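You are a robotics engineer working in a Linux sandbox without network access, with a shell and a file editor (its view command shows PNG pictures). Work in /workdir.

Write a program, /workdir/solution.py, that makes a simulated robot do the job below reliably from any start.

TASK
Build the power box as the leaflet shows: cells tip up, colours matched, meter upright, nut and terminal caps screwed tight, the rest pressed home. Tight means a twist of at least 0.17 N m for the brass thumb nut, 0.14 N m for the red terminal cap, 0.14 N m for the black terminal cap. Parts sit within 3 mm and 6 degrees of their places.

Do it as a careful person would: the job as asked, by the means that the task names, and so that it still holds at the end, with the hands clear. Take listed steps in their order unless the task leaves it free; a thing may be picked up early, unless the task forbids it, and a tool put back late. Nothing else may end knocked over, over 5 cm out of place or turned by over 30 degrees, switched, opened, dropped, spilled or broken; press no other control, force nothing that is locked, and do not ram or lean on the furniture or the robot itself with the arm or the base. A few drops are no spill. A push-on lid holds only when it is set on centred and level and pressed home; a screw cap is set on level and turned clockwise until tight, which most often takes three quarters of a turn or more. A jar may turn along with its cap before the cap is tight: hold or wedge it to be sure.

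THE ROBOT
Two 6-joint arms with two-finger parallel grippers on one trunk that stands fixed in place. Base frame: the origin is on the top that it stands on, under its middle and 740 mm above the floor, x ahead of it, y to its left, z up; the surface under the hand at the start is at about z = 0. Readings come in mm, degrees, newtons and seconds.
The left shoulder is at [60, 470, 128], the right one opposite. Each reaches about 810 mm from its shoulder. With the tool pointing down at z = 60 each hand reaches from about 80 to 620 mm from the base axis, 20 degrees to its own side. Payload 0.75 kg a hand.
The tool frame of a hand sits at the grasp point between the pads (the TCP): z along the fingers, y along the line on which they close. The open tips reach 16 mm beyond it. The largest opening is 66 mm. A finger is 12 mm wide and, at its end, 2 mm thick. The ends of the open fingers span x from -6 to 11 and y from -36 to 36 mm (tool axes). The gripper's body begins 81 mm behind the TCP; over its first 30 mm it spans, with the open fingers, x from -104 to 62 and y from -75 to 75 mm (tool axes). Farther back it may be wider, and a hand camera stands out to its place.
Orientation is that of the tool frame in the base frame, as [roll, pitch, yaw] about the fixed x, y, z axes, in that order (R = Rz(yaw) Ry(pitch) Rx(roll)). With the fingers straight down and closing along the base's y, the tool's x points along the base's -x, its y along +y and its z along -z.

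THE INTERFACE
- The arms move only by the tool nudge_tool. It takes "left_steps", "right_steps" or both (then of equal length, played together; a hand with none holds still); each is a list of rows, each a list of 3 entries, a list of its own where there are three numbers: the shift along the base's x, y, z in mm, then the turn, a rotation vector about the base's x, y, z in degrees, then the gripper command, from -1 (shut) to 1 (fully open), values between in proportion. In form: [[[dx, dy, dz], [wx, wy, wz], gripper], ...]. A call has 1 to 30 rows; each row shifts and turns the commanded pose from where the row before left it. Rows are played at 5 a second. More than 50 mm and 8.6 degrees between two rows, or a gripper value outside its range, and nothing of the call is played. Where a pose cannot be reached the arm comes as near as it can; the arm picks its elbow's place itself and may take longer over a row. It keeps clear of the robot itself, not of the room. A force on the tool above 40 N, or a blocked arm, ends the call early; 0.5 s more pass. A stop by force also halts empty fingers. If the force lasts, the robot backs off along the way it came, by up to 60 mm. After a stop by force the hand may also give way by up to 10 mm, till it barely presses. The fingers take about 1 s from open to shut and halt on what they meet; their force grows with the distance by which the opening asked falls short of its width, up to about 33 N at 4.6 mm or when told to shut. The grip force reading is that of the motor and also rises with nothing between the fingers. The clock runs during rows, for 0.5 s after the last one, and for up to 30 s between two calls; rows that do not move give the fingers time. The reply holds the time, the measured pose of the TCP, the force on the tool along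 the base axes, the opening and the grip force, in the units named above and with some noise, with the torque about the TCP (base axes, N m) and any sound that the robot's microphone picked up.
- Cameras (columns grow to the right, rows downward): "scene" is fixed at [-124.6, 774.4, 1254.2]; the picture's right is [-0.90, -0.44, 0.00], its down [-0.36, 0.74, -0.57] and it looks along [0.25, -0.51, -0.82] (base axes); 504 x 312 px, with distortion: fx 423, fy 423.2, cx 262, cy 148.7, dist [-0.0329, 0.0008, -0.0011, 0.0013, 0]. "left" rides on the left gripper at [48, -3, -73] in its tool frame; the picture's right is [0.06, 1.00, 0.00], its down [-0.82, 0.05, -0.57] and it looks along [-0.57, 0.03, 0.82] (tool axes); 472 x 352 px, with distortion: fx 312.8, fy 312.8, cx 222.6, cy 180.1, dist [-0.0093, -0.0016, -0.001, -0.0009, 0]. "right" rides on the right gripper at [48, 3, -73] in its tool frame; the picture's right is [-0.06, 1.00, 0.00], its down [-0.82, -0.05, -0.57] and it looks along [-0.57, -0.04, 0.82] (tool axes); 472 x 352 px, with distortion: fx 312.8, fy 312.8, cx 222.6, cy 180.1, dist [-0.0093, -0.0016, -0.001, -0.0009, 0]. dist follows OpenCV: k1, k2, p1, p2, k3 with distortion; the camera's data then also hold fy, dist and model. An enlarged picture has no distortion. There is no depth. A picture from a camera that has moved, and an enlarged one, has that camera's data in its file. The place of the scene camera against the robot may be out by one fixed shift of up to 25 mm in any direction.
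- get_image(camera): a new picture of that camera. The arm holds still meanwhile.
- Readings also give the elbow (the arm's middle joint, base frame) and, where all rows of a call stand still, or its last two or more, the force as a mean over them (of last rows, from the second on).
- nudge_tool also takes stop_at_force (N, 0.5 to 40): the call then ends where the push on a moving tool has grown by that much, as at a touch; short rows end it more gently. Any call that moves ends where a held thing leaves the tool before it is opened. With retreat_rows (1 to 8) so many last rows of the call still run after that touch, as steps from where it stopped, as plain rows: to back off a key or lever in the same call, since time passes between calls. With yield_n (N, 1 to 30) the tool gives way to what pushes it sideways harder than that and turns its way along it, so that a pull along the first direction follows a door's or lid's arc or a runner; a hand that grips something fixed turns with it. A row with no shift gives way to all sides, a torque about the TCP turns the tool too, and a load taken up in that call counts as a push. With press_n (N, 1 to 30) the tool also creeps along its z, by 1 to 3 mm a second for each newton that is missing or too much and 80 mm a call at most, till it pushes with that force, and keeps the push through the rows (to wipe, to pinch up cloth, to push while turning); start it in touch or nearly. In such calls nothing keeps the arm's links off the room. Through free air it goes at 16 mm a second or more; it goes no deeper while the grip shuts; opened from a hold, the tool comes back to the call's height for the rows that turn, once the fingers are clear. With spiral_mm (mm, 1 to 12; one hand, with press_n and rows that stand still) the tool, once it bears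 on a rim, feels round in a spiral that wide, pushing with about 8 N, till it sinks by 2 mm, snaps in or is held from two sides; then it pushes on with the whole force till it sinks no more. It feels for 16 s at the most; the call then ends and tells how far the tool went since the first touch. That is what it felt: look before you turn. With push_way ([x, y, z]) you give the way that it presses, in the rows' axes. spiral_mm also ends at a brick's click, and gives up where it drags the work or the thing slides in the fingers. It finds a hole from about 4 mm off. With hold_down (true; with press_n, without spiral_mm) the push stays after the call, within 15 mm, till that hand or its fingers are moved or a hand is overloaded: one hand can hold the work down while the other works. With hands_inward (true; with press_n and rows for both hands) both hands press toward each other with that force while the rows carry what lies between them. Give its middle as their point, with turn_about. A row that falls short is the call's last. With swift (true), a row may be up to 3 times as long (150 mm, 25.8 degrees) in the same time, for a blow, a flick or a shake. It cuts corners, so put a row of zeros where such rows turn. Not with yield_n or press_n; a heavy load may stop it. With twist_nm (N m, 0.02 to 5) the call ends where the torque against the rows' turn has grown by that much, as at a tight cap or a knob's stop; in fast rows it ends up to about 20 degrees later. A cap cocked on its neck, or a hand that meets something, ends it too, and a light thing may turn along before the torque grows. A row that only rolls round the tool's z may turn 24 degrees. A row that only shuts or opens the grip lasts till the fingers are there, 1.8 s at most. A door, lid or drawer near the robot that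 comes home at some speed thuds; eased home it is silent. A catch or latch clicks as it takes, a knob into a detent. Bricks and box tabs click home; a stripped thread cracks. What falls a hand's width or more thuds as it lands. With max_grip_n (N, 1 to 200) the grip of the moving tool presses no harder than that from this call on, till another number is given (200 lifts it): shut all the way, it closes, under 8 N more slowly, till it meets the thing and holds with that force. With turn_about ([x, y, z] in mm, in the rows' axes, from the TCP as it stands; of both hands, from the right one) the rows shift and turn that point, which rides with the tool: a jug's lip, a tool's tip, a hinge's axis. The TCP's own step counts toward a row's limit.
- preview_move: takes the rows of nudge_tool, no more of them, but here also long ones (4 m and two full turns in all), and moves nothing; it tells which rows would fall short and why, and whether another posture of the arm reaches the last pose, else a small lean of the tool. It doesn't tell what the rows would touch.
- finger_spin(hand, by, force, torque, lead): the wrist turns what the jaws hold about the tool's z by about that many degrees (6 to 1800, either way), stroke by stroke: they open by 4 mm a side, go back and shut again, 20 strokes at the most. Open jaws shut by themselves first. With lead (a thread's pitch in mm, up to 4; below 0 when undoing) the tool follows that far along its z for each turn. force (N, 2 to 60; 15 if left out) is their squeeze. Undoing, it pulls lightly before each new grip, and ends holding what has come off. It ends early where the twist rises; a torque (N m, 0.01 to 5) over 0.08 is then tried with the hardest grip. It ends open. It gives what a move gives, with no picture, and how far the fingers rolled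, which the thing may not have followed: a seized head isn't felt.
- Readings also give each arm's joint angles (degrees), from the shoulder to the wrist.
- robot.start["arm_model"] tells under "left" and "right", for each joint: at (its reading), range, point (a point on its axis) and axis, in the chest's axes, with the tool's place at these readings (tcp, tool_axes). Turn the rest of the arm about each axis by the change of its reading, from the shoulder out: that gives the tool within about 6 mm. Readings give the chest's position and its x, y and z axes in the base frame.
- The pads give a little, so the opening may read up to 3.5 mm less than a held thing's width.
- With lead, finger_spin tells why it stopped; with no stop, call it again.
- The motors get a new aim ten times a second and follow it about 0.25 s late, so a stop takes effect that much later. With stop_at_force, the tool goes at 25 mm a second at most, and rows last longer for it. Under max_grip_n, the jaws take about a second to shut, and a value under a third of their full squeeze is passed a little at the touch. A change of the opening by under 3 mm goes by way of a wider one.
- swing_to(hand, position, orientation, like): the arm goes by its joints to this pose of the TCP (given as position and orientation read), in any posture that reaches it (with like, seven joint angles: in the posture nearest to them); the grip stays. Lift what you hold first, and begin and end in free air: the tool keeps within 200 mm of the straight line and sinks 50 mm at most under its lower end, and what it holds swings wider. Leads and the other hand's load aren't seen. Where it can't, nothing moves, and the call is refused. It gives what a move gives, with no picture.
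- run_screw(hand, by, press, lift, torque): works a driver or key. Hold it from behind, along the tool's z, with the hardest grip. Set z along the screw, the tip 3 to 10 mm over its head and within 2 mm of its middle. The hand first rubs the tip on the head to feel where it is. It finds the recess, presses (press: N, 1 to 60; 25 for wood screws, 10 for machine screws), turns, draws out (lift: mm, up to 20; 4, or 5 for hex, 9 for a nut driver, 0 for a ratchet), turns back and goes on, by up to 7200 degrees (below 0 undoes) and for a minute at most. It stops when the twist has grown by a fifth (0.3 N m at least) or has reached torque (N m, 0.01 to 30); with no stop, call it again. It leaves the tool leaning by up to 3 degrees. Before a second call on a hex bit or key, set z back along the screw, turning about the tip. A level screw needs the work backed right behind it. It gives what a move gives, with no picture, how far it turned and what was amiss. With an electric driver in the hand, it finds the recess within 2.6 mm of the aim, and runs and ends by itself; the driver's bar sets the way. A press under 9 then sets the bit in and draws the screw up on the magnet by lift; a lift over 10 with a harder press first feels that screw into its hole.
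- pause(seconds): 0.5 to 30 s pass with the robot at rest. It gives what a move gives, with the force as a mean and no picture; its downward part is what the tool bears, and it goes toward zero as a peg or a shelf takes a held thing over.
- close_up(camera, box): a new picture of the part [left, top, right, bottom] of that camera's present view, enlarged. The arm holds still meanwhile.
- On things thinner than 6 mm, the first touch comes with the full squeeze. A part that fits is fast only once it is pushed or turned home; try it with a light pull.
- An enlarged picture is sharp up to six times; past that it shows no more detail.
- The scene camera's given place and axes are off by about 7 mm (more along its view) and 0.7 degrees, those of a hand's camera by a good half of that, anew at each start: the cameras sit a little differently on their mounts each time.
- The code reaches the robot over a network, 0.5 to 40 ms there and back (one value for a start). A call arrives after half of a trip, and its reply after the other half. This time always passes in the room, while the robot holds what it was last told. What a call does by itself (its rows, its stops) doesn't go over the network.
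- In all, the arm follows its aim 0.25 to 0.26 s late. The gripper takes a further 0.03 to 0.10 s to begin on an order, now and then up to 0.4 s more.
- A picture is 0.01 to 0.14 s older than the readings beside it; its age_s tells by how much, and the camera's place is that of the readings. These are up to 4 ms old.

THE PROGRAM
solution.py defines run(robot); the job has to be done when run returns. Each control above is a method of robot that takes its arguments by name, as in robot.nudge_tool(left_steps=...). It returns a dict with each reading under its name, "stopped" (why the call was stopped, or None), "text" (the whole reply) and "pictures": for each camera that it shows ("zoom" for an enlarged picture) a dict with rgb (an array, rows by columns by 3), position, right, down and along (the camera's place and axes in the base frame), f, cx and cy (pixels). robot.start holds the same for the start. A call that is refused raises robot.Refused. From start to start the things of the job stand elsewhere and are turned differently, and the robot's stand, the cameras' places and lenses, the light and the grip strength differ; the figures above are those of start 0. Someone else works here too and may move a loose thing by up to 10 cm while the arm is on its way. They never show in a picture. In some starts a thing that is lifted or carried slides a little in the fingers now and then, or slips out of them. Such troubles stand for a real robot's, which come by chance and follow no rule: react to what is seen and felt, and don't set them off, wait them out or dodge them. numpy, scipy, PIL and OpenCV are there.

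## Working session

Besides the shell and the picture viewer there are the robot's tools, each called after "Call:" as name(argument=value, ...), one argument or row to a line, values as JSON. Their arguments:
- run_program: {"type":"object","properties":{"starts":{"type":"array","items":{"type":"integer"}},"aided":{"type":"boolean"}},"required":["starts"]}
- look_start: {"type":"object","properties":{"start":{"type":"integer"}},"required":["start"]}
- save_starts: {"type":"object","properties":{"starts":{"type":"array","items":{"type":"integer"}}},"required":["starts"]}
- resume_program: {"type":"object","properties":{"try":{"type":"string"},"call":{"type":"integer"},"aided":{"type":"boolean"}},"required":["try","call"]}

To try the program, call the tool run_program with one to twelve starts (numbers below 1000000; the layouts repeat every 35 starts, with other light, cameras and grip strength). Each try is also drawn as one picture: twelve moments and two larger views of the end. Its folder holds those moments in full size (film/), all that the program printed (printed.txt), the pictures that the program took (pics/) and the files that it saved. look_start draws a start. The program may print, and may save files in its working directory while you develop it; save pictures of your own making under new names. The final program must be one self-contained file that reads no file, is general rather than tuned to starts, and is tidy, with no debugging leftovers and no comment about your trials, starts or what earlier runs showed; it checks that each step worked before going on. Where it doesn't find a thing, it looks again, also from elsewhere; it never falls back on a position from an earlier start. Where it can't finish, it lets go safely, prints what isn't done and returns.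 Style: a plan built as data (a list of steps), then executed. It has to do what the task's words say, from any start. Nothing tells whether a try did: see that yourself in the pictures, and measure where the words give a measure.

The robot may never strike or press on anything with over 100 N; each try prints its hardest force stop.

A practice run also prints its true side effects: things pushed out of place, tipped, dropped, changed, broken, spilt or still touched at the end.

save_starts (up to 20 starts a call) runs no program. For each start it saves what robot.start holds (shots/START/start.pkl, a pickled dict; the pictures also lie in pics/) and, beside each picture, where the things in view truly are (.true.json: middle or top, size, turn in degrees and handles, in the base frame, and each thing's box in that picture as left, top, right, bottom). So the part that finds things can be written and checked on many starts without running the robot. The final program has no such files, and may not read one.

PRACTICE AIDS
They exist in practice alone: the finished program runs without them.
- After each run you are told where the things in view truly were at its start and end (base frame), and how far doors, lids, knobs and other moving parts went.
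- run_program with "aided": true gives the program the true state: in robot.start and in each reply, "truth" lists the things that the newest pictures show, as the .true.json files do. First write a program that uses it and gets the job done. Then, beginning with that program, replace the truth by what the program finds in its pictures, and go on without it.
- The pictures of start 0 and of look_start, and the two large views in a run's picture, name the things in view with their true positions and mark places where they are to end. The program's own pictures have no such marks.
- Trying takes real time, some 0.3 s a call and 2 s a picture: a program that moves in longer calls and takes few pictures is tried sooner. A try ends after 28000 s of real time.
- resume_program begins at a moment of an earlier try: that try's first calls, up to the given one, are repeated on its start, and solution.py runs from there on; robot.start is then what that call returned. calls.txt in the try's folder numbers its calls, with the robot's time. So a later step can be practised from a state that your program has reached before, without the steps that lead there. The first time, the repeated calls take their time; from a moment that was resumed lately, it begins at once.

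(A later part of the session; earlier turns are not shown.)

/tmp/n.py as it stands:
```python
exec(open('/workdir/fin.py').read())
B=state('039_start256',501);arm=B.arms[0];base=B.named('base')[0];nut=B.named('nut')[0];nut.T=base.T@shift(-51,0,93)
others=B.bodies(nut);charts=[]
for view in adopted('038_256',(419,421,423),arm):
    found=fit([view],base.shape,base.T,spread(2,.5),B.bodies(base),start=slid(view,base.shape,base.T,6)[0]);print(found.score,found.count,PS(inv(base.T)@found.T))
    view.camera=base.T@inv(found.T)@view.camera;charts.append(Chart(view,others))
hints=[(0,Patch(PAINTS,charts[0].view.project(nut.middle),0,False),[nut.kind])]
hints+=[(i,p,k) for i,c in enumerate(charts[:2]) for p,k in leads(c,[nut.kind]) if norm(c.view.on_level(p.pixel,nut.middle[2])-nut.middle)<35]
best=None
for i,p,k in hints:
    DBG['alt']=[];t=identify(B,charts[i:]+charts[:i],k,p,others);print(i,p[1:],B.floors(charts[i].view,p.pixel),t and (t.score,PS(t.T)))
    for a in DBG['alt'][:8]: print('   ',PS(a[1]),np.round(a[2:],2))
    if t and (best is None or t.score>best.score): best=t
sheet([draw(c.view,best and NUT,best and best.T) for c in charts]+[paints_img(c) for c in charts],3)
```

```bash
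cd /workdir && sed -n 331,650p src/l_skills.py; cat src/m_plan.py
```

```text
        places = square(0, 18, 0.25).reshape(-1, 2)
        odds = (1 + (norm(places) ** 2 - (0.75 if self.kind.round else 0.4) * (places @ unit(ray[:2])) ** 2) / 2.5) ** -2.5
        places = places * scale - 0.7 * excess * ray[:2]
        for tap in taps:
            odds *= 1 - (0.5 if tap.pushed else 0.88 * (tap.height > rim)) * np.exp(-(norm(places - tap.place) / (1.05 * scale)) ** 4)
        return places[odds.argmax()] - sum(np.clip(tap.drift, -2, 2) for tap in taps) / (len(taps) + 2), rim

    def seat(self, point, rim):
        """Pushes the part on, harder where it halts too early unless an off-centre hold would wedge it.
        Tells whether it got as far as it should."""
        arm, step, force, entry = self.arm, self.step, 4.0, self.offset()[:2, 3]
        firm = step.snaps and norm(apply(inv(arm.hold), PAD)[:2]) < 8
        while force < (16 if firm and self.height() < rim - 3 else 8) and not (self.latched() and self.height() < 4):
            before, aside = self.height(), np.clip(self.offset()[:2, 3], entry - 1, entry + 1)
            arm.push(force, point, self.tool(max(0, before - 5), aside) if before > 3 and not step.twist else None)
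            LOG("  pushed", force, PS(self.offset()), arm.bearing())  #DBG
            if arm.stopped or self.height() < -4:
                break
            if self.height() > before - 1:
                force += 3.5 if step.snaps or (self.height() > 6 and not step.twist) else np.inf
        arm.send([arm.q])
        self.measure()
        LOG("  entered", PS(self.offset()), arm.heard[self.sounds_before:])  #DBG
        WITNESS(self, arm, "in")  #DBG
        if self.latched():
            return self.height() < step.depth - 3
        lean, aside = (4.5, 3) if step.snaps else (15, 8)
        return angle(self.offset()[:3, 2], EZ) < lean and norm(self.offset()[:2, 3]) < aside and self.height() < (rim - 1.5 if step.twist else 5)

    def inspect(self):
        """The pose of the fitted part, counted from home; None if it does not show there."""
        self.sight()
        shape, others = self.kind.shape, self.bench.bodies(self.thing)
        view = self.arm.look(self.thing.middle, 2 * shape.radius + 25)
        found = max((fit([view], shape, self.frame @ shift(z=height), spread((0.2, 0.2, 3), 4), others, reaches=(12, 7, 4), ground=None)
                     for height in np.arange(0, self.step.depth + 1, 3)), key=lambda found: found.score)
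        T = found.T
        if self.kind.dial:
            T = fit([view], shape, dialled(view, self.kind, T), spread(0.3, (0.3, 0.3, 3), T), others, reaches=(6, 3)).T
        LOG("  INSPECT", self.step.part, "view", view.number, found.score, found.count, PS(inv(self.frame) @ T))  #DBG
        FIT(view, self.kind, T)  #DBG
        WITNESS(self, self.arm, "after")  #DBG
        return inv(self.frame) @ T if found.score > (0.27 if shape is CELL else 0.35) else None

    def press(self, offset=pose()):
        """Presses on the part's top with the shut fingers, at its high side if it leans."""
        arm, high = self.arm, self.kind.shape.high
        top = apply(self.frame, [*np.clip(-30 * offset[:2, 2], -0.8, 0.8) * np.maximum(high[:2] - 8, 0), high[2]])
        tip = TIP_CORNERS.mean(0) - 4 * EX * np.clip(5 * arm.tool[2, 0], -1, 1)
        tool = pose(arm.tool[:3, :3], top - arm.tool[:3, :3] @ tip)
        arm.follow(arm.line(shift(z=20) @ tool), pace=0.5)
        arm.open(0)
        arm.follow(arm.line(shift(z=10) @ tool), pace=0.4)
        arm.settle(tool, 1.2, 2, 3, tip, sinking=True)
        self.sounds_before = len(arm.heard)
        arm.sink(arm.tool[2, 3] - tool[2, 3] + 2)
        for force in (6, 11, 15):
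            if not self.latched():
                arm.push(force, tip)
        LOG("  PRESSED", self.step.part, apply(arm.tool, tip) - top, arm.heard[self.sounds_before:])  #DBG
        self.pressed_to.append(apply(arm.tool, tip)[2])
        arm.send([arm.q])
        self.handler.withdraw(arm, 35)

    def upright(self, arm, height, roll):
        """Joint positions with the fingers around the part's rim, as straight down as the arm's reach allows."""
        point = apply(self.frame, self.kind.grips[0].point + EZ * height)
        tools = [pose(rot(arm.outward(point) * lean) @ DOWN, point) @ shift(z=5.5 - TIP) for lean in np.arange(0, 12, 0.25)]
        q = arm.joints_for(np.array(tools))
        return np.append(q[np.argmax(np.minimum(q[:, 2], JOINT_LOW[2])), :5], roll)

    def screw(self):
        """Turns a nut or cap down its thread, stroke by stroke, till it is tight. One that binds early is backed off."""
        arm = max(self.bench.arms, key=lambda arm: 10 * (arm is self.arm) - max(norm(self.frame[:3, 3] - SHOULDER[arm.hand]), 480))
        arm.grip = width = self.kind.grips[0].width + 8
        height = max(0.0, self.step.turns - self.turned) * THREAD_PITCH
        self.come_over(arm, arm.tool_at(self.upright(arm, height + 25, -160)))
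        arm.follow([self.upright(arm, height + 20, -160)])
        arm.follow([self.upright(arm, height + 1, -160)], pace=0.3)
        for stroke in range(16):
            self.sight(height=height)
            arm.settle(arm.tool_at(self.upright(arm, height, arm.q[5])), 0.9, 1.2, 0.9, 10 * EZ, tries=5)
            arm.open(0)
            if abs(arm.opening - width + 9) > 3.5:
                arm.open(width)
                raise Failed(f"the fingers missed the {self.step.part}")
            arm.push(1.5, 10 * EZ, rows=1)
            start, tight = arm.q[5], self.wind()
            if tight and stroke < 6 and self.turned + (arm.q[5] - start) / 360 < self.step.turns - 1.2:
                LOG("  BINDS", self.turned, arm.q[5] - start)  #DBG
                tight = not arm.roll(start - 5 - arm.aim[5])
            self.turned += (arm.q[5] - start) / 360
            height = max(0.0, self.step.turns - self.turned) * THREAD_PITCH
            LOG("  stroke", stroke, arm.q[5] - start, "w", arm.opening, "Mz", arm.torque[2], "turned", self.turned, apply(inv(self.frame), arm.tool[:3, 3]))  #DBG
            if arm.torque[2] > 0.1:
                arm.send([arm.q])
            arm.open(width)
            WITNESS(self, arm, "stroke")  #DBG
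            if tight:
                return self.handler.withdraw(arm, 40)
            arm.roll(-163 - arm.q[5])
        raise Failed(f"the {self.step.part} did not get tight")

    def wind(self):
        """One stroke: fast while the thread runs free, and by small steps once it grips. Tells whether it is tight."""
        arm, twists, need = self.arm, [], self.step.twist
        while arm.aim[5] < 158 and arm.opening > self.kind.grips[0].width - 8:
            if not twists or (len(twists) > 3 and max(twists[-3:]) < 0.1):
                twists = [0.0]
                arm.roll(163 - arm.aim[5], twist_nm=0.06)
                continue
            arm.roll(8)
            twists.append((arm.torque[2] + np.radians(arm.aim[5] - arm.q[5]) * STIFFNESS[5]) / 2)
            LOG("   twist", arm.q[5], arm.torque[2], np.radians(arm.aim[5] - arm.q[5]) * STIFFNESS[5])  #DBG
            if np.mean(twists[-2:]) > 1.6 * need + 0.06 or (len(twists) > 8 and min(twists[-8:]) > need + 0.06):
                return True
        return False

    def drag(self, way):
        """Grips the empty socket at this place and slides the base along by it."""
        bench, cloud = self.bench, self.bench.cloud()
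        grasps = [pose(rz(turn) @ ry(lean) @ DOWN, 7 * EZ) @ shift(*-PAD) for turn in (0, 180) for lean in range(-24, 25, 8)]

        def merit(arm, tool):
            leeway = arm.leeway(arm.joints_for(np.array([shift(z=25), shift(*way)]) @ tool)).min()
            return min(leeway, bench.room(cloud[cloud[:, 2] > 40], tool, 38), 10) - 20 * tool[2, 2]

        arm, grasp = max(itertools.product(bench.arms, grasps), key=lambda choice: merit(choice[0], self.frame @ choice[1]))
        LOG("DRAG", way, arm.hand, PS(self.frame @ grasp), merit(arm, self.frame @ grasp))  #DBG
        arm.grip = 38
        self.come_over(arm, shift(z=25) @ self.frame @ grasp)
        arm.follow(arm.line(shift(z=2) @ self.frame @ grasp), pace=0.3)
        arm.settle(self.frame @ grasp, 1.2, 1.2, 1.5, PAD)
        arm.open(0)
        start, goal = arm.tool, shift(*way) @ arm.tool
        for _ in range(3):
            if norm(gap(arm.tool, goal)[0]) > 5 and arm.opening > 21 and not arm.stopped:
                arm.send(np.linspace(arm.aim, arm.aim + arm.joints_for(goal) - arm.q, 9)[1:])
        arm.send([arm.q])
        self.carrier.T = shift(*gap(start, arm.tool)[0][:2]) @ self.carrier.T
        LOG("  dragged", arm.opening, gap(start, arm.tool))  #DBG
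        arm.open(38)
        self.handler.withdraw(arm, 60)
        self.sight(strict=True)

    def build(self):
        """Fits the part unless it is in already, screws or presses it home as need be, and makes sure that it is."""
        step = self.step
        if self.thing is None:
            self.insert(next((arm for arm in self.bench.arms if arm.held), None) or self.handler.fetch(self))
        else:
            self.sure = False
            self.go_back()
        if self.kind.shape is HOOD:
            return self.press()
        offset = pose() if self.sure else self.check(step.depth)
        if step.twist:
            self.screw()
            if self.turned < step.turns - 1.2:
                self.check(3)
        elif not self.latched() and (step.snaps or offset[2, 3] > 3):
            self.press(offset)
            if step.snaps and not self.latched():
                self.press(self.check(step.depth))
            self.check(step.depth if self.latched() else -np.inf if step.snaps else 3)

    def check(self, most):
        """The pose of the part from home. Where a glance does not show it in its place, at most so high, it is studied.
        One that is amiss counts as loose again."""
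        thing, offset = self.thing, self.inspect()
        if offset is None or offset[2, 3] > most or not self.aligned(offset):
            self.loosen()
            self.handler.scout.study(thing, self.carrier)
            offset = inv(self.frame) @ thing.T
            LOG("  CHECKED", PS(offset))  #DBG
            flush = offset[2, 3] + angle(offset[:3, 2], EZ) / 2 < 1
            if not (flush or offset[2, 3] < most) or norm(offset[:2, 3]) > 3.5 or not self.aligned(offset):
                raise Amiss(f"the {self.step.part} does not sit in its place")
            self.thing, thing.own, thing.carrier = thing, shift(*self.step.place), self.carrier
            self.go_back()
        return offset

    def loosen(self):
        self.thing.own, self.thing.carrier, self.thing.plain = self.thing.T, None, True
        self.handler.latest, self.thing = self.thing, None

    def take_off(self):
        """Lays the loosened part down on the table, unless it is there already."""
        for thing in self.bench.named(self.step.part):
            if norm((thing.T - self.frame)[:2, 3]) < 50:
                leg = next_leg(self.bench, thing, self.frame)
                if not (leg.last and self.handler.pick(thing, leg)):
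                    raise Failed(f"the {self.step.part} cannot be taken off")
                self.handler.lay_aside(leg.arm)

    def aligned(self, offset):
        return angle(offset[:3, 2], EZ) < 14 and (self.kind.shape is not METER or abs(heading(offset[:, 0])) < 5)

    def go_back(self):
        self.fitter.grip = 40
        self.come_over(self.fitter, self.bench.hover(self.fitter, self.frame @ self.grasp, 45))


class Builder:
    def __init__(self, robot):
        self.heard, self.sites, self.unheard = [], [], 0
        self.arms = [Arm(robot, hand, self.heard) for hand in HANDS]
        self.bench = Bench(self.arms)
        self.scout = Scout(self.bench, Counter([step.part for step in PLAN] + ["base", "tray"]))
        self.handler = Handler(self.bench, self.scout)

    def prepare(self):
        for arm in self.arms:
            arm.follow([arm.home])
            arm.parked = True
        self.scout.take_stock()
        try:
            self.draw_near()
        except Failed as trouble:
            LOG("TROUBLE", trouble)  #DBG
            self.recover(trouble)

    def draw_near(self):
        """Slides the empty base a little nearer if one of its screws lies at the very end of the arms' reach."""
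        site = Site(self.handler, next(step for step in PLAN if step.part == "relay"))
        base, others = site.carrier.T, self.bench.cloud(site.carrier) * [1, 1, 0]

        def stretch(way):
            screws = apply(shift(*way) @ base, [step.place for step in PLAN if step.twist])
            return np.min([norm((screws - shoulder)[:, :2]) for shoulder in SHOULDER.values()], 0).max()

        def cost(way):
            room = BASE.distance(apply(inv(shift(*way) @ base), others)).min()
            return max(stretch(way), 535) + norm(way) / 10 - min(room, 40) / 2 - 10 * min(room, 12)

        if stretch((0, 0)) > 555:
            way = min((way for way in square(0, 7, 5).reshape(-1, 2) if norm(way) < 36), key=cost)
            LOG("NEAR", way, stretch((0, 0)), stretch(way), cost(np.zeros(2)), cost(way))  #DBG
            if stretch(way) < stretch((0, 0)) - 8:
                site.drag(way)

    def persist(self, action):
        """Does something, and tries again after putting right what went wrong."""
        trouble = None
        for _ in range(9):
            try:
                if trouble:
                    self.recover(trouble)
                return action()
            except TROUBLES as error:
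                trouble = error
                LOG("TROUBLE", error, "" if isinstance(error, Failed) else "CRASH " + __import__("traceback").format_exc())  #DBG
        raise trouble

    def recover(self, trouble):
        for arm in self.arms:
            if not arm.parked and lowest_point(arm.tool, arm.load) < 150:
                if not arm.held and arm.grip < arm.opening - 3:
                    arm.release(8)
                self.handler.withdraw(arm, 35)
        if self.handler.latest and not isinstance(trouble, Amiss):
            self.handler.latest.plain = False
        if isinstance(trouble, Lost):
            self.scout.recover(trouble.thing)
        else:
            for arm in self.arms:
                if arm.held:
                    self.handler.lay_aside(arm)

    def carry_out(self, step):
        """Builds a part in and fastens what came loose by it. A hood that stands proud is taken off and set on anew."""
        site = Site(self.handler, step)
        self.handler.shunned.clear()
        self.persist(site.build)
        self.sites.append(site)
        self.persist(self.refasten)
        hood = self.hood
        if hood and self.open_catches() > 0 and (hood.pressed_to[-1] > min(hood.pressed_to) + 2 or not hood.sure):
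            LOG("RESEAT")  #DBG
            hood.loosen()
            self.persist(hood.take_off)
            self.persist(hood.build)
        self.unheard += self.open_catches()

    @property
    def hood(self):
        return next((site for site in self.sites if site.kind.shape is HOOD), None)

    def open_catches(self):
        """How many of the parts that snap home have newly come loose, to judge by the sounds."""
        return sum(site.step.snaps for site in self.sites) - self.heard.count("snap") + self.heard.count("pop") - self.unheard

    def refasten(self):
        """Presses fitted parts home again till each catch that let go has been heard to take."""
        sites = [site for site in self.sites[::-1] if site.step.snaps]
        if self.hood:
            sites = [self.hood, *sites[:sites.index(self.hood) + 1]]
        for site in sites:
            if self.open_catches() > 0:
                site.go_back()
                site.press()

    def finish(self):
        """Presses the hood once more, since the work on top of it can loosen it."""
        self.hood.go_back()
        self.hood.press()

    def stand_back(self):
        """Lays down what the hands still hold, and takes them clear of the work."""
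        self.recover(None)
        for arm in self.arms:
            if not arm.parked:
                self.bench.travel(arm, arm.home)


# ---------------------------------------------------------------- the plan

# Each part goes onto the base or the hood, at a place in that one's frame, by a guided way of some depth.
# It snaps home, or is screwed on by about so many turns up to a twist in N m, or just sits there.
Step = namedtuple("Step", "part onto place depth snaps turns twist", defaults=(False, 0, 0.0))

PLAN = [
    *[Step("cell", "base", (x, y, 20), 17.5) for x, y in CELL_PLACES],
    Step("plate", "base", (-51, 0, 85), 21),
    Step("nut", "base", (-51, 0, 93), 13, turns=6, twist=0.17),
    *[Step(f"{name} fuse", "base", (x, -27, 21), 11, snaps=True) for name, (x, _) in FUSE_PLACES.items()],
    *[Step("relay", "base", (x, 26, 22), 10, snaps=True) for x in (11, 44)],
    Step("charger", "base", (80, 0, 20), 12, snaps=True),
    Step("hood", "base", (0, 0, 12), 8, snaps=True),
    Step("knob", "hood", (36, 0, 104), 12, snaps=True),
    Step("outlet", "hood", (74, -28, 90), 14, snaps=True),
    Step("meter", "hood", (74, 28, 90), 14, snaps=True),
    Step("red cap", "hood", (-70, -30, 107), 12, turns=4, twist=0.14),
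    Step("black cap", "hood", (-70, 30, 107), 12, turns=4, twist=0.14),
]


def run(robot):
    builder, done = Builder(robot), 0
    try:
        builder.persist(builder.prepare)
        for step in PLAN:
            builder.carry_out(step)
            done += 1
        builder.persist(builder.finish)
        unheard = builder.unheard + builder.open_catches()
        print("The power box is built" + (f", but {unheard} of its catches were not heard to take." if unheard > 0 else "."))
    except TROUBLES as trouble:
        print(f"Stopped: {trouble}. Not done: " + ", ".join([step.part for step in PLAN[done:]] + ["the last press on the hood"]))
    try:
        builder.persist(builder.stand_back)
    except TROUBLES as trouble:
        print(f"The hands could not be taken back: {trouble}.")
```

```bash
cd /workdir && time ./py /tmp/n.py; cat src/c_parts.py; cat fin.py
```

```text
0.5313375922658399 525 [-0.5 -1.3 1.3 | 0.3 -0.3 -0.1]
0.5779168392110956 535 [-0.2 -0.5 0.6 | -0.1 0.2 -0.1]
0.6896875381716725 692 [-0.8 -1.0 -0.1 | 0.1 0.1 -0.1]
0 (array([238.67, 176.05]), 0, False) [0, np.float64(104.99333860175824)] (np.float64(0.20835754029150022), '[356.9 51.6 104.3 | -138.6 75.2 -81.8]')
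    [367.3 55.8 107.2 | -0.1 0.4 -0.8] [0.51 0.05 0.32]
    [365.0 51.8 96.7 | -22.0 2.2 -8.3] [0.74 0.08 0.33]
    [366.1 62.0 97.4 | 27.5 -4.1 4.9] [0.71 0.11 0.36]
    [363.5 54.1 97.6 | -15.3 15.7 -3.6] [0.71 0.09 0.32]
    [364.1 60.7 94.0 | 7.1 22.4 -4.2] [0.74 0.11 0.35]
    [370.3 57.0 96.1 | 8.3 -23.0 -7.7] [0.68 0.1  0.33]
    [364.6 52.8 118.4 | 179.8 -2.2 176.5] [0.61 0.08 0.28]
    [363.6 56.3 112.4 | 165.3 -8.0 -177.9] [0.74 0.11 0.35]
0 (array([265.16, 202.1 ]), np.float64(435.00257089873634), np.False_) [0, np.float64(91.94149735904233)] (np.float64(0.30491847638592084), '[370.3 57.8 103.8 | 8.3 88.2 161.1]')
    [370.3 57.8 103.8 | 8.3 88.2 161.1] [0.82 0.26 0.45]
    [370.2 57.8 103.9 | -4.3 87.6 148.6] [0.82 0.25 0.46]
    [370.2 57.9 103.9 | 41.4 86.5 -165.1] [0.82 0.24 0.45]
    [370.2 57.9 103.8 | -46.4 86.5 106.9] [0.82 0.25 0.46]
    [370.2 57.9 103.8 | 31.4 87.3 -175.0] [0.82 0.25 0.45]
    [370.2 57.9 103.8 | 43.9 86.4 -162.5] [0.82 0.24 0.45]
    [362.0 61.8 91.3 | -2.3 -3.9 -1.7] [0.73 0.14 0.33]
    [369.8 59.5 90.3 | -13.4 -32.1 2.8] [0.72 0.17 0.32]
1 (array([256.38, 169.52]), np.float64(59.05135892900208), np.False_) [0, np.float64(91.95521993355277)] (np.float64(0.2584240759467402), '[370.2 56.5 103.0 | -107.9 87.3 46.2]')
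    [363.7 53.2 92.0 | -2.0 -3.5 2.6] [0.72 0.06 0.32]
    [362.7 56.1 90.3 | 3.1 3.9 -5.1] [0.73 0.09 0.34]
    [363.2 56.3 90.2 | 7.9 1.1 -1.3] [0.68 0.09 0.33]
    [362.1 63.2 92.8 | 22.1 2.2 3.6] [0.75 0.1  0.35]
    [362.7 57.1 90.8 | 6.6 2.4 7.5] [0.7  0.09 0.33]
    [362.1 57.7 91.2 | 10.4 1.9 13.7] [0.7  0.08 0.33]
    [357.7 48.4 106.5 | 3.6 87.8 115.9] [0.65 0.08 0.27]
    [361.6 49.7 102.9 | -36.1 85.5 51.5] [0.76 0.13 0.38]
# ---------------------------------------------------------------- the kit (origin of each part: middle of its underside)

WOOD, CARD, WHITE, GREY, BLACK = (165, 132, 92), (175, 165, 130), (220, 215, 200), (150, 147, 140), (38, 37, 35)
RED, BLUE, YELLOW, GREEN, OLIVE = (175, 42, 36), (45, 88, 175), (200, 165, 32), (40, 130, 75), (74, 85, 50)
ORANGE, COPPER, BRASS, SMOKE = (210, 108, 42), (130, 68, 32), (130, 98, 20), (105, 98, 78)

THREAD_PITCH = 1.0
CELL_PLACES = [(x, y) for x in (-51, -77, -25) for y in (27, -27)]
FUSE_PLACES = {"red": (6, RED), "blue": (27, BLUE), "yellow": (48, YELLOW)}

BASE = Shape(
    box(0, 0, 210, 122, 0, 12, BLACK, 1.5), box(0, 0, 192, 102, 12, 20, GREY, 1.5),
    *[disc(x, y, 25.3, 20, 37.5, BLACK, 0, [disc(x, y, 19.2)]) for x, y in CELL_PLACES],
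    *[disc(x, 0, 6, 20, top, None, 1) for x, top in ((-81, 97), (-51, 106), (-21, 97))],
    *[box(x, -27, 12, 33, 20, 32, colour, 0, [box(x, -27, 4, 25)]) for x, colour in FUSE_PLACES.values()],
    *[box(x, 26, 25, 25, 20, 32, BLACK, 0, [box(x, 26, 17, 17)]) for x in (11, 44)],
    box(80, 0, 13, 59, 20, 32, BLACK, 0, [box(80, 0, 5, 51)]))
HOOD = Shape(
    box(0, 0, 200, 110, 0, 100, SMOKE, 0, [box(0, 0, 194, 104)]),
    box(0, 0, 200, 110, 100, 104, OLIVE, 0, [disc(74, y, 29.3) for y in (-28, 28)]),
    disc(36, 0, 6, 104, 116, None, 0.8), disc(-70, -30, 22, 104, 107, RED, 0.3), disc(-70, 30, 22, 104, 107, BLACK, 0.3),
    *[disc(-70, y, 6, 107, 119, BRASS, 1) for y in (-30, 30)],
    box(0, 0, 12, 80, 123, 136, BLACK, 2), *[box(0, y, 10, 10, 104, 123, BLACK, 1) for y in (-35, 35)])
LID = Shape(*HOOD.prisms[1:])
TRAY = Shape(
    box(0, 0, 194, 184, 0, 5, CARD),
    *[disc(x, y, 25.3, 5, 22.5, GREY, 0, [disc(x, y, 20)]) for x in (-23, -73) for y in (-20, 25, 70)],
    *[box(56, y, 33, 12.5, 5, 17, GREY, 0, [box(56, y, 25, 4)]) for y in (-4.5, 32.5, 69.5)],
    box(48.5, -64, 59, 13.5, 5, 17, GREY, 0, [box(48.5, -64, 51, 5)]))
CELL = Shape(disc(0, 0, 18, 0, 54, GREEN), disc(0, 0, 18, 54, 63, WHITE), disc(0, 0, 18, 63, 64, GREEN, 0.8),
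             disc(0, 0, 8.6, 64, 65, None))
PLATE = Shape(box(0, 0, 80, 60, 0, 8, ORANGE, 0.3, [disc(x, 0, 7.4) for x in (-30, 0, 30)]),
              *[box(0, y, 68.5, 8.2, 8, 8.1, COPPER) for y in (-22, 22)])
NUT = Shape(disc(0, 0, 25, 5, 15, BRASS, 0.5, [disc(0, 0, 7)]), disc(0, 0, 14, 0, 5, BRASS, 0, [disc(0, 0, 7)]))
WIDER_NUT = Shape(disc(0, 0, 29.6, 5, 16, BRASS, 0, [disc(0, 0, 8.8)]), disc(0, 0, 16, 0, 5, BRASS))
RELAY = Shape(box(0, 0, 25, 25, 10, 36, BLACK, 1.6), box(0, 0, 16, 16, 0, 10, None, 0.5),
              box(0, 0, 16.8, 16.8, 36, 36.1, WHITE, 0, [box(0, 0, 14.2, 14.2)]))
CHARGER = Shape(box(0, 0, 10.6, 66.2, 11.5, 55, GREY, 0.6), box(0, 0, 3.8, 50, 0, 11.5, GREEN, 0.3),
                *[box(0, 6.27 * i, 16, 1.8, 13, 55, GREY) for i in range(-5, 6)])
KNOB = Shape(disc(0, 0, 22.25, 0.8, 16.75, ORANGE, 0.3), *[disc(0, 0, 19, z, z + 0.1, ORANGE) for z in (18.25, 0)])
METER = Shape(disc(0, 0, 36, 13.5, 26, WHITE, 1.2), disc(0, 0, 28, 0, 13.5, None, 0.5),
              disc(0, 0, 31.8, 26, 26.1, BLACK, 0, [box(0, 8.5, 40, 30)]))
DIAL = Shape(*METER.prisms, *[disc(*rz(-17)[:2, 1] * r - [0, 6.5], 1.2, 26, 26.2, RED) for r in range(17)],
             *[disc(*rz(a)[:2, 1] * r - [0, 6.5], 1.0, 26, 26.1, BLACK) for a in range(-48, 49, 12) for r in (15, 16, 17)])
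OUTLET = Shape(disc(0, 0, 36, 13.5, 26, BLUE, 1.2), disc(0, 0, 28, 0, 13.5, None, 0.5),
               *[box(0, y, 14.6, 5.9, 26, 26.1, WHITE) for y in (-4.7, 4.7)],
               *[box(0, y, 12.6, 3.8, 26.1, 26.2, BLACK) for y in (-4.7, 4.7)])


def fuse_shape(colour):
    return Shape(box(0, 0, 9, 29, 12, 33, colour, 1), box(0, 0, 3, 24, 0, 12, None))


def cap_shape(colour):
    return Shape(disc(0, 0, 24.9, 1.7, 18.3, colour, 0.3), *[disc(0, 0, 20.8, z, z + 0.1, colour) for z in (20.2, 0)])


exec(open('/workdir/dev.py').read())
class Dummy: gains=np.ones(3)
def final_views(run,calls):
    run=run.replace('_','_start')
    L=[l.split() for l in open(f'/workdir/runs/{run}/calls.txt')]
    P=[int(l[0]) for l in L if l[3] in('close_up','get_image')]
    F=sorted(glob.glob(f'/workdir/runs/{run}/pics/*.png'),key=lambda f:int(os.path.basename(f).split('_')[0]));F=F[len(F)-len(P):]
    out=[]
    for c,f in zip(P,F):
        if c in calls:
            d=json.load(open(f[:-3]+'json'));d['rgb']=cv2.imread(f)[...,::-1];v=View(d);v.number=c;v.arm=Dummy();out.append(v)
    return out
def paints_img(ch): return np.array(PAINTS+[(255,0,255)],np.uint8)[ch.paints]
def adopted(run,calls,arm,opening=66):
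    V=final_views(run,calls)
    for v in V: v.arm=arm;v.opening=opening;v.reading=ik(arm.hand,arm.bias@v.read@inv(arm.given_mount));arm.adopt(v)
    return V
real	0m9.940s
user	0m9.728s
sys	0m0.148s
```

```bash
cd /workdir && sed -n 95,260p src/d_vision.py; cat src/x_truth.py
```

```text
def outline_of(view, shape, T, others=(), ground=WOOD, pitch=7.0):
    """The edges of a body that the view should show, about pitch pixels apart."""
    if shape is Jaws:
        return Outline(view, *Jaws(view.opening).rims(), T)
    eye, bodies = view.camera[:3, 3], [(shape, T), *others]
    spacing = 1.5 ** round(math.log(max(pitch / view.scale(apply(T, shape.middle)), 0.7), 1.5))
    outside, points, ways = shape.edges(apply(inv(T), eye), spacing)
    rays = apply(T, outside) - eye
    across = np.cross(unit(rays), ways @ T[:3, :3].T)
    keep = view.shows(view.project(rays + eye)) & (norm(across) > 0.2)
    keep[keep] = (1 - render(bodies, eye, rays[keep])[0]) * norm(rays[keep]) < 0.3
    points, ways, rays, across = points[keep], ways[keep], rays[keep], unit(across[keep])
    far = norm(rays)
    aside = across * np.maximum(0.1, 0.6 * far / view.f)[:, None]
    depth, colour, _ = render(bodies, eye, np.concatenate([rays - aside, rays + aside]))
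    if ground is not None:
        colour[np.isinf(depth)] = ground
    step = np.diff(tone(colour).reshape(2, len(rays), 3), axis=0)[0]
    solid = (depth.reshape(2, len(rays)) - 1) * far < 1 + 6 * norm(aside)
    keep = solid.any(0) & ~((norm(step) < 0.05) & solid.all(0))
    return Outline(view, points[keep], ways[keep], step[keep], T)


class Outline:
    """Edge points of one body in one view, with the change of tone that is expected across each."""

    def __init__(self, view, points, ways, step, T):
        keep = view.shows(view.project(apply(T, points)))
        self.view, self.points, self.ways, step = view, points[keep], ways[keep], step[keep]
        self.signed, coloured = norm(step) > 0.2, norm(step[:, 1:]) > 0.35
        self.stress = np.where(coloured[:, None], [0.5, 1, 1], 1).astype(np.float32)[:, None]
        self.step = np.where(self.signed[:, None], unit(step * self.stress[:, 0]), 0.0).astype(np.float32)
        self.weight = np.where(self.signed, np.where(coloured, 1.5, 1.0), np.where(np.isnan(step[:, 0]), 1.0, 0.3))

    def pixels(self, T):
        """Pixel and unit normal of each point."""
        at = self.view.project(apply(T, self.points))
        along = unit(self.view.project(apply(T, self.points + 0.1 * self.ways)) - at)
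        return at, np.column_stack([-along[:, 1], along[:, 0]])

    def strength(self, slope, blur):
        """How well slopes of tone (points by places by 3) look like these edges, as a step of tone."""
        slope = slope * self.stress
        size = norm(slope) + 1e-6
        along = np.maximum(np.sum(slope * self.step[:, None], -1), 0)
        return np.where(self.signed[:, None], along * np.minimum(1.5 * along / size, 1), size) * 2.5 * math.hypot(blur, 1.2)

    def seek(self, T, reach):
        """Up to three edges near each point: their offsets along its normal and their worth from 0 to 1."""
        at, normal = self.pixels(T)
        offsets = np.arange(-reach - 2, reach + 3.0)
        grid = at[:, None] + normal[:, None] * offsets[:, None]
        side = normal[:, None, ::-1] * [1.6, -1.6]
        smooth = self.view.smooth
        rgb = (sample(smooth, grid) + sample(smooth, grid + side) + sample(smooth, grid - side)) / 3
        level = cv2.blur(rgb, (9, 1), borderType=cv2.BORDER_REPLICATE) + 12
        change = (rgb[:, 2:] - rgb[:, :-2]) / 2
        strength = self.strength(change / level[:, 1:-1] @ TONE_AXES.T, 0.8)
        steep = norm(change @ TONE_AXES.T)
        left, mid, right = steep[:, :-2], steep[:, 1:-1], steep[:, 2:]
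        worth = np.where((mid >= left) & (mid > right), strength[:, 1:-1] ** 2, 0)
        worth = worth / (worth + 0.22 ** 2)
        place = offsets[2:-2] + 0.5 * (right - left) / np.maximum(2 * mid - left - right, 1e-6)
        best = np.argsort(-worth, axis=1)[:, :3]
        return at, normal, np.take_along_axis(place, best, 1), np.take_along_axis(worth, best, 1)

    def slide(self, T, reach):
        """The shift in the picture, up to reach pixels, under which the edges fit best, and how well."""
        at, normal = self.pixels(T)
        stride = max(1.5, reach / 14)
        blur = 1.2 if stride < 2.5 else 2.5
        steps = np.arange(-reach, reach + 0.1, stride)
        shifts = np.stack(np.meshgrid(steps, steps), -1).reshape(-1, 2)
        grid, image = at[:, None] + shifts, self.view.tone(blur)
        slope = (sample(image, grid + normal[:, None]) - sample(image, grid - normal[:, None])) / 2
        worth = self.strength(slope, blur) ** 2
        score = self.weight @ (worth / (worth + 0.4 ** 2)) / self.weight.sum()
        best = np.argmax(score * (1 - 0.1 * (norm(shifts) / reach) ** 2))
        return shifts[best], score[best]


Fit = namedtuple("Fit", "T score count information")


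def spread(shifts, turns, axes=np.eye(3)):
    """Information on a pose whose shifts and turns along the given axes are known that well."""
    frame = np.kron(np.eye(2), axes[:3, :3])
    return frame @ np.diag(np.concatenate([np.ones(3) * shifts, np.ones(3) * turns]) ** -2.0) @ frame.T


def moved(T, pivot, change):
    """The pose after a shift and a turn (six numbers) about a point of its body."""
    return shift(*change[:3]) @ about(rot(change[3:]), apply(T, pivot)) @ T


def change_between(A, B, pivot):
    return np.concatenate([apply(B, pivot) - apply(A, pivot), gap(A, B)[1]])


def edge_slopes(view, points, normals, pivot):
    """Pixels that each edge point moves along its normal for each mm and degree that its body moves."""
    R = view.camera[:3, :3]
    local = (points - view.camera[:3, 3]) @ R
    depth = local[:, 2:]
    push = np.column_stack([normals, -np.sum(normals * local[:, :2], 1) / depth[:, 0]]) * (view.f / depth) @ R.T
    return np.column_stack([push, np.radians(np.cross(points - pivot, push))])


def fit(views, shape, guess, prior, others=(), reaches=(10, 5, 3), ground=WOOD, start=None, pitch=7.0):
    """The pose near a guess at which the shape's edges lie on edges of the pictures."""
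    T, score, count, seen = (guess if start is None else start), 0.0, 0, np.zeros((6, 6))
    for reach in reaches:
        outlines = [o for o in (outline_of(v, shape, T, others, ground, pitch) for v in views) if len(o.points) > 5]
        if not outlines:
            return Fit(T, 0.0, 0, np.zeros((6, 6)))
        sought = [o.seek(T, reach) for o in outlines]
        weights = np.concatenate([o.weight for o in outlines])
        worth = np.concatenate([s[3] for s in sought])
        count = len(weights)
        for width in np.maximum(reach * np.array([0.6, 0.45, 0.3, 0.2]), 0.8):
            misses = np.concatenate([place - np.sum((o.view.project(apply(T, o.points)) - at) * normal, 1)[:, None]
                                     for o, (at, normal, place, _) in zip(outlines, sought)])
            J = np.concatenate([edge_slopes(o.view, apply(T, o.points), s[1], apply(T, shape.middle))
                                for o, s in zip(outlines, sought)])
            share = worth * np.exp(-0.5 * np.minimum((misses / width) ** 2, 60))
            share *= (weights / (share.sum(1) + 0.25))[:, None] / (width ** 2 * max(1.0, count / 150))
            seen = J.T @ (J * share.sum(1)[:, None])
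            pull = J.T @ np.sum(share * misses, 1) + prior @ change_between(T, guess, shape.middle)
            T = moved(T, shape.middle, np.linalg.solve(seen + prior, pull))
        score = weights @ np.max(worth * np.exp(-0.5 * np.minimum((misses / 1.3) ** 2, 60)), 1) / weights.sum()
    return Fit(T, score, count, seen)


def slid(view, shape, T, reach, others=(), ground=WOOD):
    """The pose moved across the view, by up to reach mm, to where its edges fit best, and how well."""
    middle = apply(T, shape.middle)
    scale = view.scale(middle)
    outline = outline_of(view, shape, T, others, ground, max(8.0, shape.radius * scale / 10))
    if len(outline.points) < 8:
        return T, 0.0
    pixels, score = outline.slide(T, max(3.0, reach * scale))
    return shift(*(view.camera[:3, :2] @ pixels / scale)) @ T, score


def grain(view, blur):
    """The direction of the edge at each pixel, as a doubled angle. It depends little on the light."""
    du, dv = (cv2.Sobel(view.tone(1.2), -1, *order) for order in ((1, 0), (0, 1)))
    field = np.dstack([np.sum(du * du - dv * dv, -1), 2 * np.sum(du * dv, -1)])
    return cv2.GaussianBlur(field * ((view.hidden == 0) / (np.sum(du * du + dv * dv, -1) + 0.03))[..., None], (0, 0), blur)


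class Portrait:
    """What a picture shows of a body, pinned to its surface, so that the body can be followed into later pictures."""

    def __init__(self, view, shape, T, others):
        middle, eye = apply(T, shape.middle), view.camera[:3, 3]
        pixels = square(view.project(middle), 45, shape.radius * view.scale(middle) / 42)
        rays = view.rays(pixels)
        depth, _, owner = render([(shape, T), *others], eye, rays.reshape(-1, 3))
        away, nearest = ndimage.distance_transform_edt(owner.reshape(rays.shape[:2]) != 0, return_indices=True)
        depth = depth.reshape(away.shape)[tuple(nearest)]
        keep = (away < 1.5) & np.isfinite(depth) & view.shows(pixels.reshape(-1, 2)).reshape(away.shape)
        self.view, self.pixels, self.scale = view, pixels[keep], view.scale(middle)
        self.points = apply(inv(T), eye + rays[keep] * depth[keep, None])

    def likeness(self, view, guess, others, blur, every):
NAMES={'power box base':'base','power box hood':'hood','battery cell':'cell','contact plate':'plate','brass thumb nut':'nut','finned charger':'charger','switch knob':'knob','charging outlet':'outlet','volt meter':'meter','red terminal cap':'red cap','black terminal cap':'black cap'}
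def thing_from_truth(t):
    k=KINDS.get(NAMES.get(t['name'],t['name']))
    if k is None: return None
    R=rz(t['yaw'])@ry(t['tilt']);return Thing(k,pose(R,np.array(t['centre'])-R@k.shape.middle-[0,0,.5*(k.shape.high[2]%2>.5)]))
def dev_leaflet():
    return np.array([(495+z*.4,y,z) for y in range(-230,260,14) for z in range(0,260,14)],float)
class Spy:
    """keeps the newest truth"""
    def __init__(s,robot): s.robot=robot;s.start=robot.start;s.Refused=robot.Refused;DBG['truth']=robot.start.get('truth',[]);DBG['all']={}
    def __getattr__(s,n):
        def f(**k):
            r=getattr(s.robot,n)(**k)
            if r.get('truth'):
                DBG['truth']=r['truth']
                for t in r['truth']: DBG['all'][t['name'],tuple(t['centre'])]=t
            return r
        return f
def TRUTH(arm,thing,carrier,place):
    arm and arm.look();T=[(thing_from_truth(t),t) for t in DBG['truth']]
    c=[x for x in T if x[0] and x[0].kind is carrier.kind];m=[x for x in T if x[0] and x[0].kind is thing.kind]
    if c and m:
        d=[(apply(inv(c[0][0].T),x[0].middle)-place-thing.shape.middle,x[1]) for x in m];d=min(d,key=lambda x:norm(x[0]))
        LOG('  TRUTH',thing.kind.name,d[0],'yaw',d[1]['yaw'],'tilt',d[1]['tilt'],d[1]['foot_top_z'],'carrier',c[0][1]['centre'],c[0][1]['yaw'])
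def WITNESS(site,arm,tag):
    o=[a for a in site.bench.arms if a is not arm][0];thing=arm.held or site.thing
    if DBG.get('witness'):
        DBG['tag']='w'+tag;v=o.look(apply(site.frame,thing.shape.middle*.5),280 if thing.shape is HOOD else 170);DBG['tag']=None
        FIT(v,site.carrier.kind,site.carrier.T);FIT(v,thing.kind,arm.tool@arm.hold if arm.held else thing.T);LOG('  witness',tag,v.number)
    TRUTH(None,thing,site.carrier,site.step.place)
def dev_run(robot,run=None,call=None,upto=99,skip=0,hook=None,spare=550):
    import resource
    try: return dev_run2(robot,run,call,upto,skip,hook,spare)
    except Capped: print('capped')
    finally: LOG('USAGE',resource.getrusage(0).ru_maxrss//1000,'MB',time.process_time())
def dev_run2(robot,run,call,upto,skip,hook,spare):
    if run: B,first=dev_resume(robot,run,call)
    else: B=Builder(Spy(robot));B.prepare();first=skip
    c0=DBG['calls'];DBG['cap']=c0+spare
    if hook: hook(B)
    for i,step in list(enumerate(PLAN))[first:upto]:
        CHECKPOINT(B,i);LOG('=====',i,step.part);DBG['cap']=min(DBG['calls']+450,c0+spare+60*(i-first+1))
        try: B.carry_out(step)
        except Failed as e:
            LOG('GAVE UP',e);print('gave up',step.part,e);return B
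        except Exception:
            import traceback;LOG('CRASH',traceback.format_exc());print('crash',step.part,traceback.format_exc()[-300:])
            try: B.recover(None)
            except Exception: return B
            if step.part in('hood','plate'): return B
    CHECKPOINT(B,99);DBG['cap']+=100
    if upto>20: B.persist(B.finish)
    B.persist(B.stand_back);LOG('END',B.heard,B.unheard)
    return B
def CHECKPOINT(B,i):
    T=B.bench.things;ix=lambda t:None if t is None else T.index(t);arrays=lambda o:{k:v for k,v in vars(o).items() if isinstance(v,np.ndarray)}
    d=dict(step=i,calls=DBG['calls'],things=[{**{k:v for k,v in vars(t).items() if k not in('shape',)},'kind':t.kind.name,'carrier':ix(t.carrier)} for t in T],
        arms=[{**{k:v for k,v in vars(a).items() if k not in('robot','lens','reply','heard')},'held':ix(a.held)} for a in B.arms],bench=arrays(B.bench),scout=arrays(B.scout),heard=list(B.heard),unheard=B.unheard,
        sites=[(PLAN.index(s.step),ix(s.thing),B.arms.index(s.fitter),s.grasp) for s in B.sites])
    with open('states.pkl','ab') as f: pickle.dump(d,f)
def each(path):
    try:
        f=open(path,'rb')
        while True: yield pickle.load(f)
    except (EOFError,FileNotFoundError): return
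def dev_resume(robot,run,call):
    robot=Spy(robot);st=dict(robot.start)
    if 'left_position' not in st: st=robot.pause(seconds=.5);DBG['calls']+=1
    st['pictures']={h:robot.get_image(camera=h)['pictures'][h] for h in HANDS};robot.start=st;DBG['calls']+=2+call
    B=Builder(robot)
    d=[d for d in each(f'/workdir/runs/{run}/states.pkl') if d['calls']<=call][-1]
    T=B.bench.things=[Thing(KINDS[t['kind']],t['own']) for t in d['things']];get=lambda i:None if i is None else T[i]
    for t,s in zip(T,d['things']): vars(t).update(s,kind=t.kind,carrier=get(s['carrier']))
    for a,s in zip(B.arms,d['arms']): vars(a).update(s,held=get(s['held']));a.note(st)
    vars(B.bench).update(d['bench']);vars(B.scout).update(d['scout'])
    B.heard[:]=d['heard'];B.unheard=d['unheard']
    for i,t,a,g in d['sites']:
        s=Site(B.handler,PLAN[i]);s.thing,s.arm,s.fitter,s.grasp=T[t],B.arms[a],B.arms[a],g;B.sites.append(s)
    return B,d['step']
def TELL(arm,*names):
    arm.look();LOG('  TELL',[(t['name'][-6:],t['centre'],t['yaw'],t['tilt'],t['foot_top_z']) for t in DBG['truth'] if any(n in t['name'] for n in names)])
```

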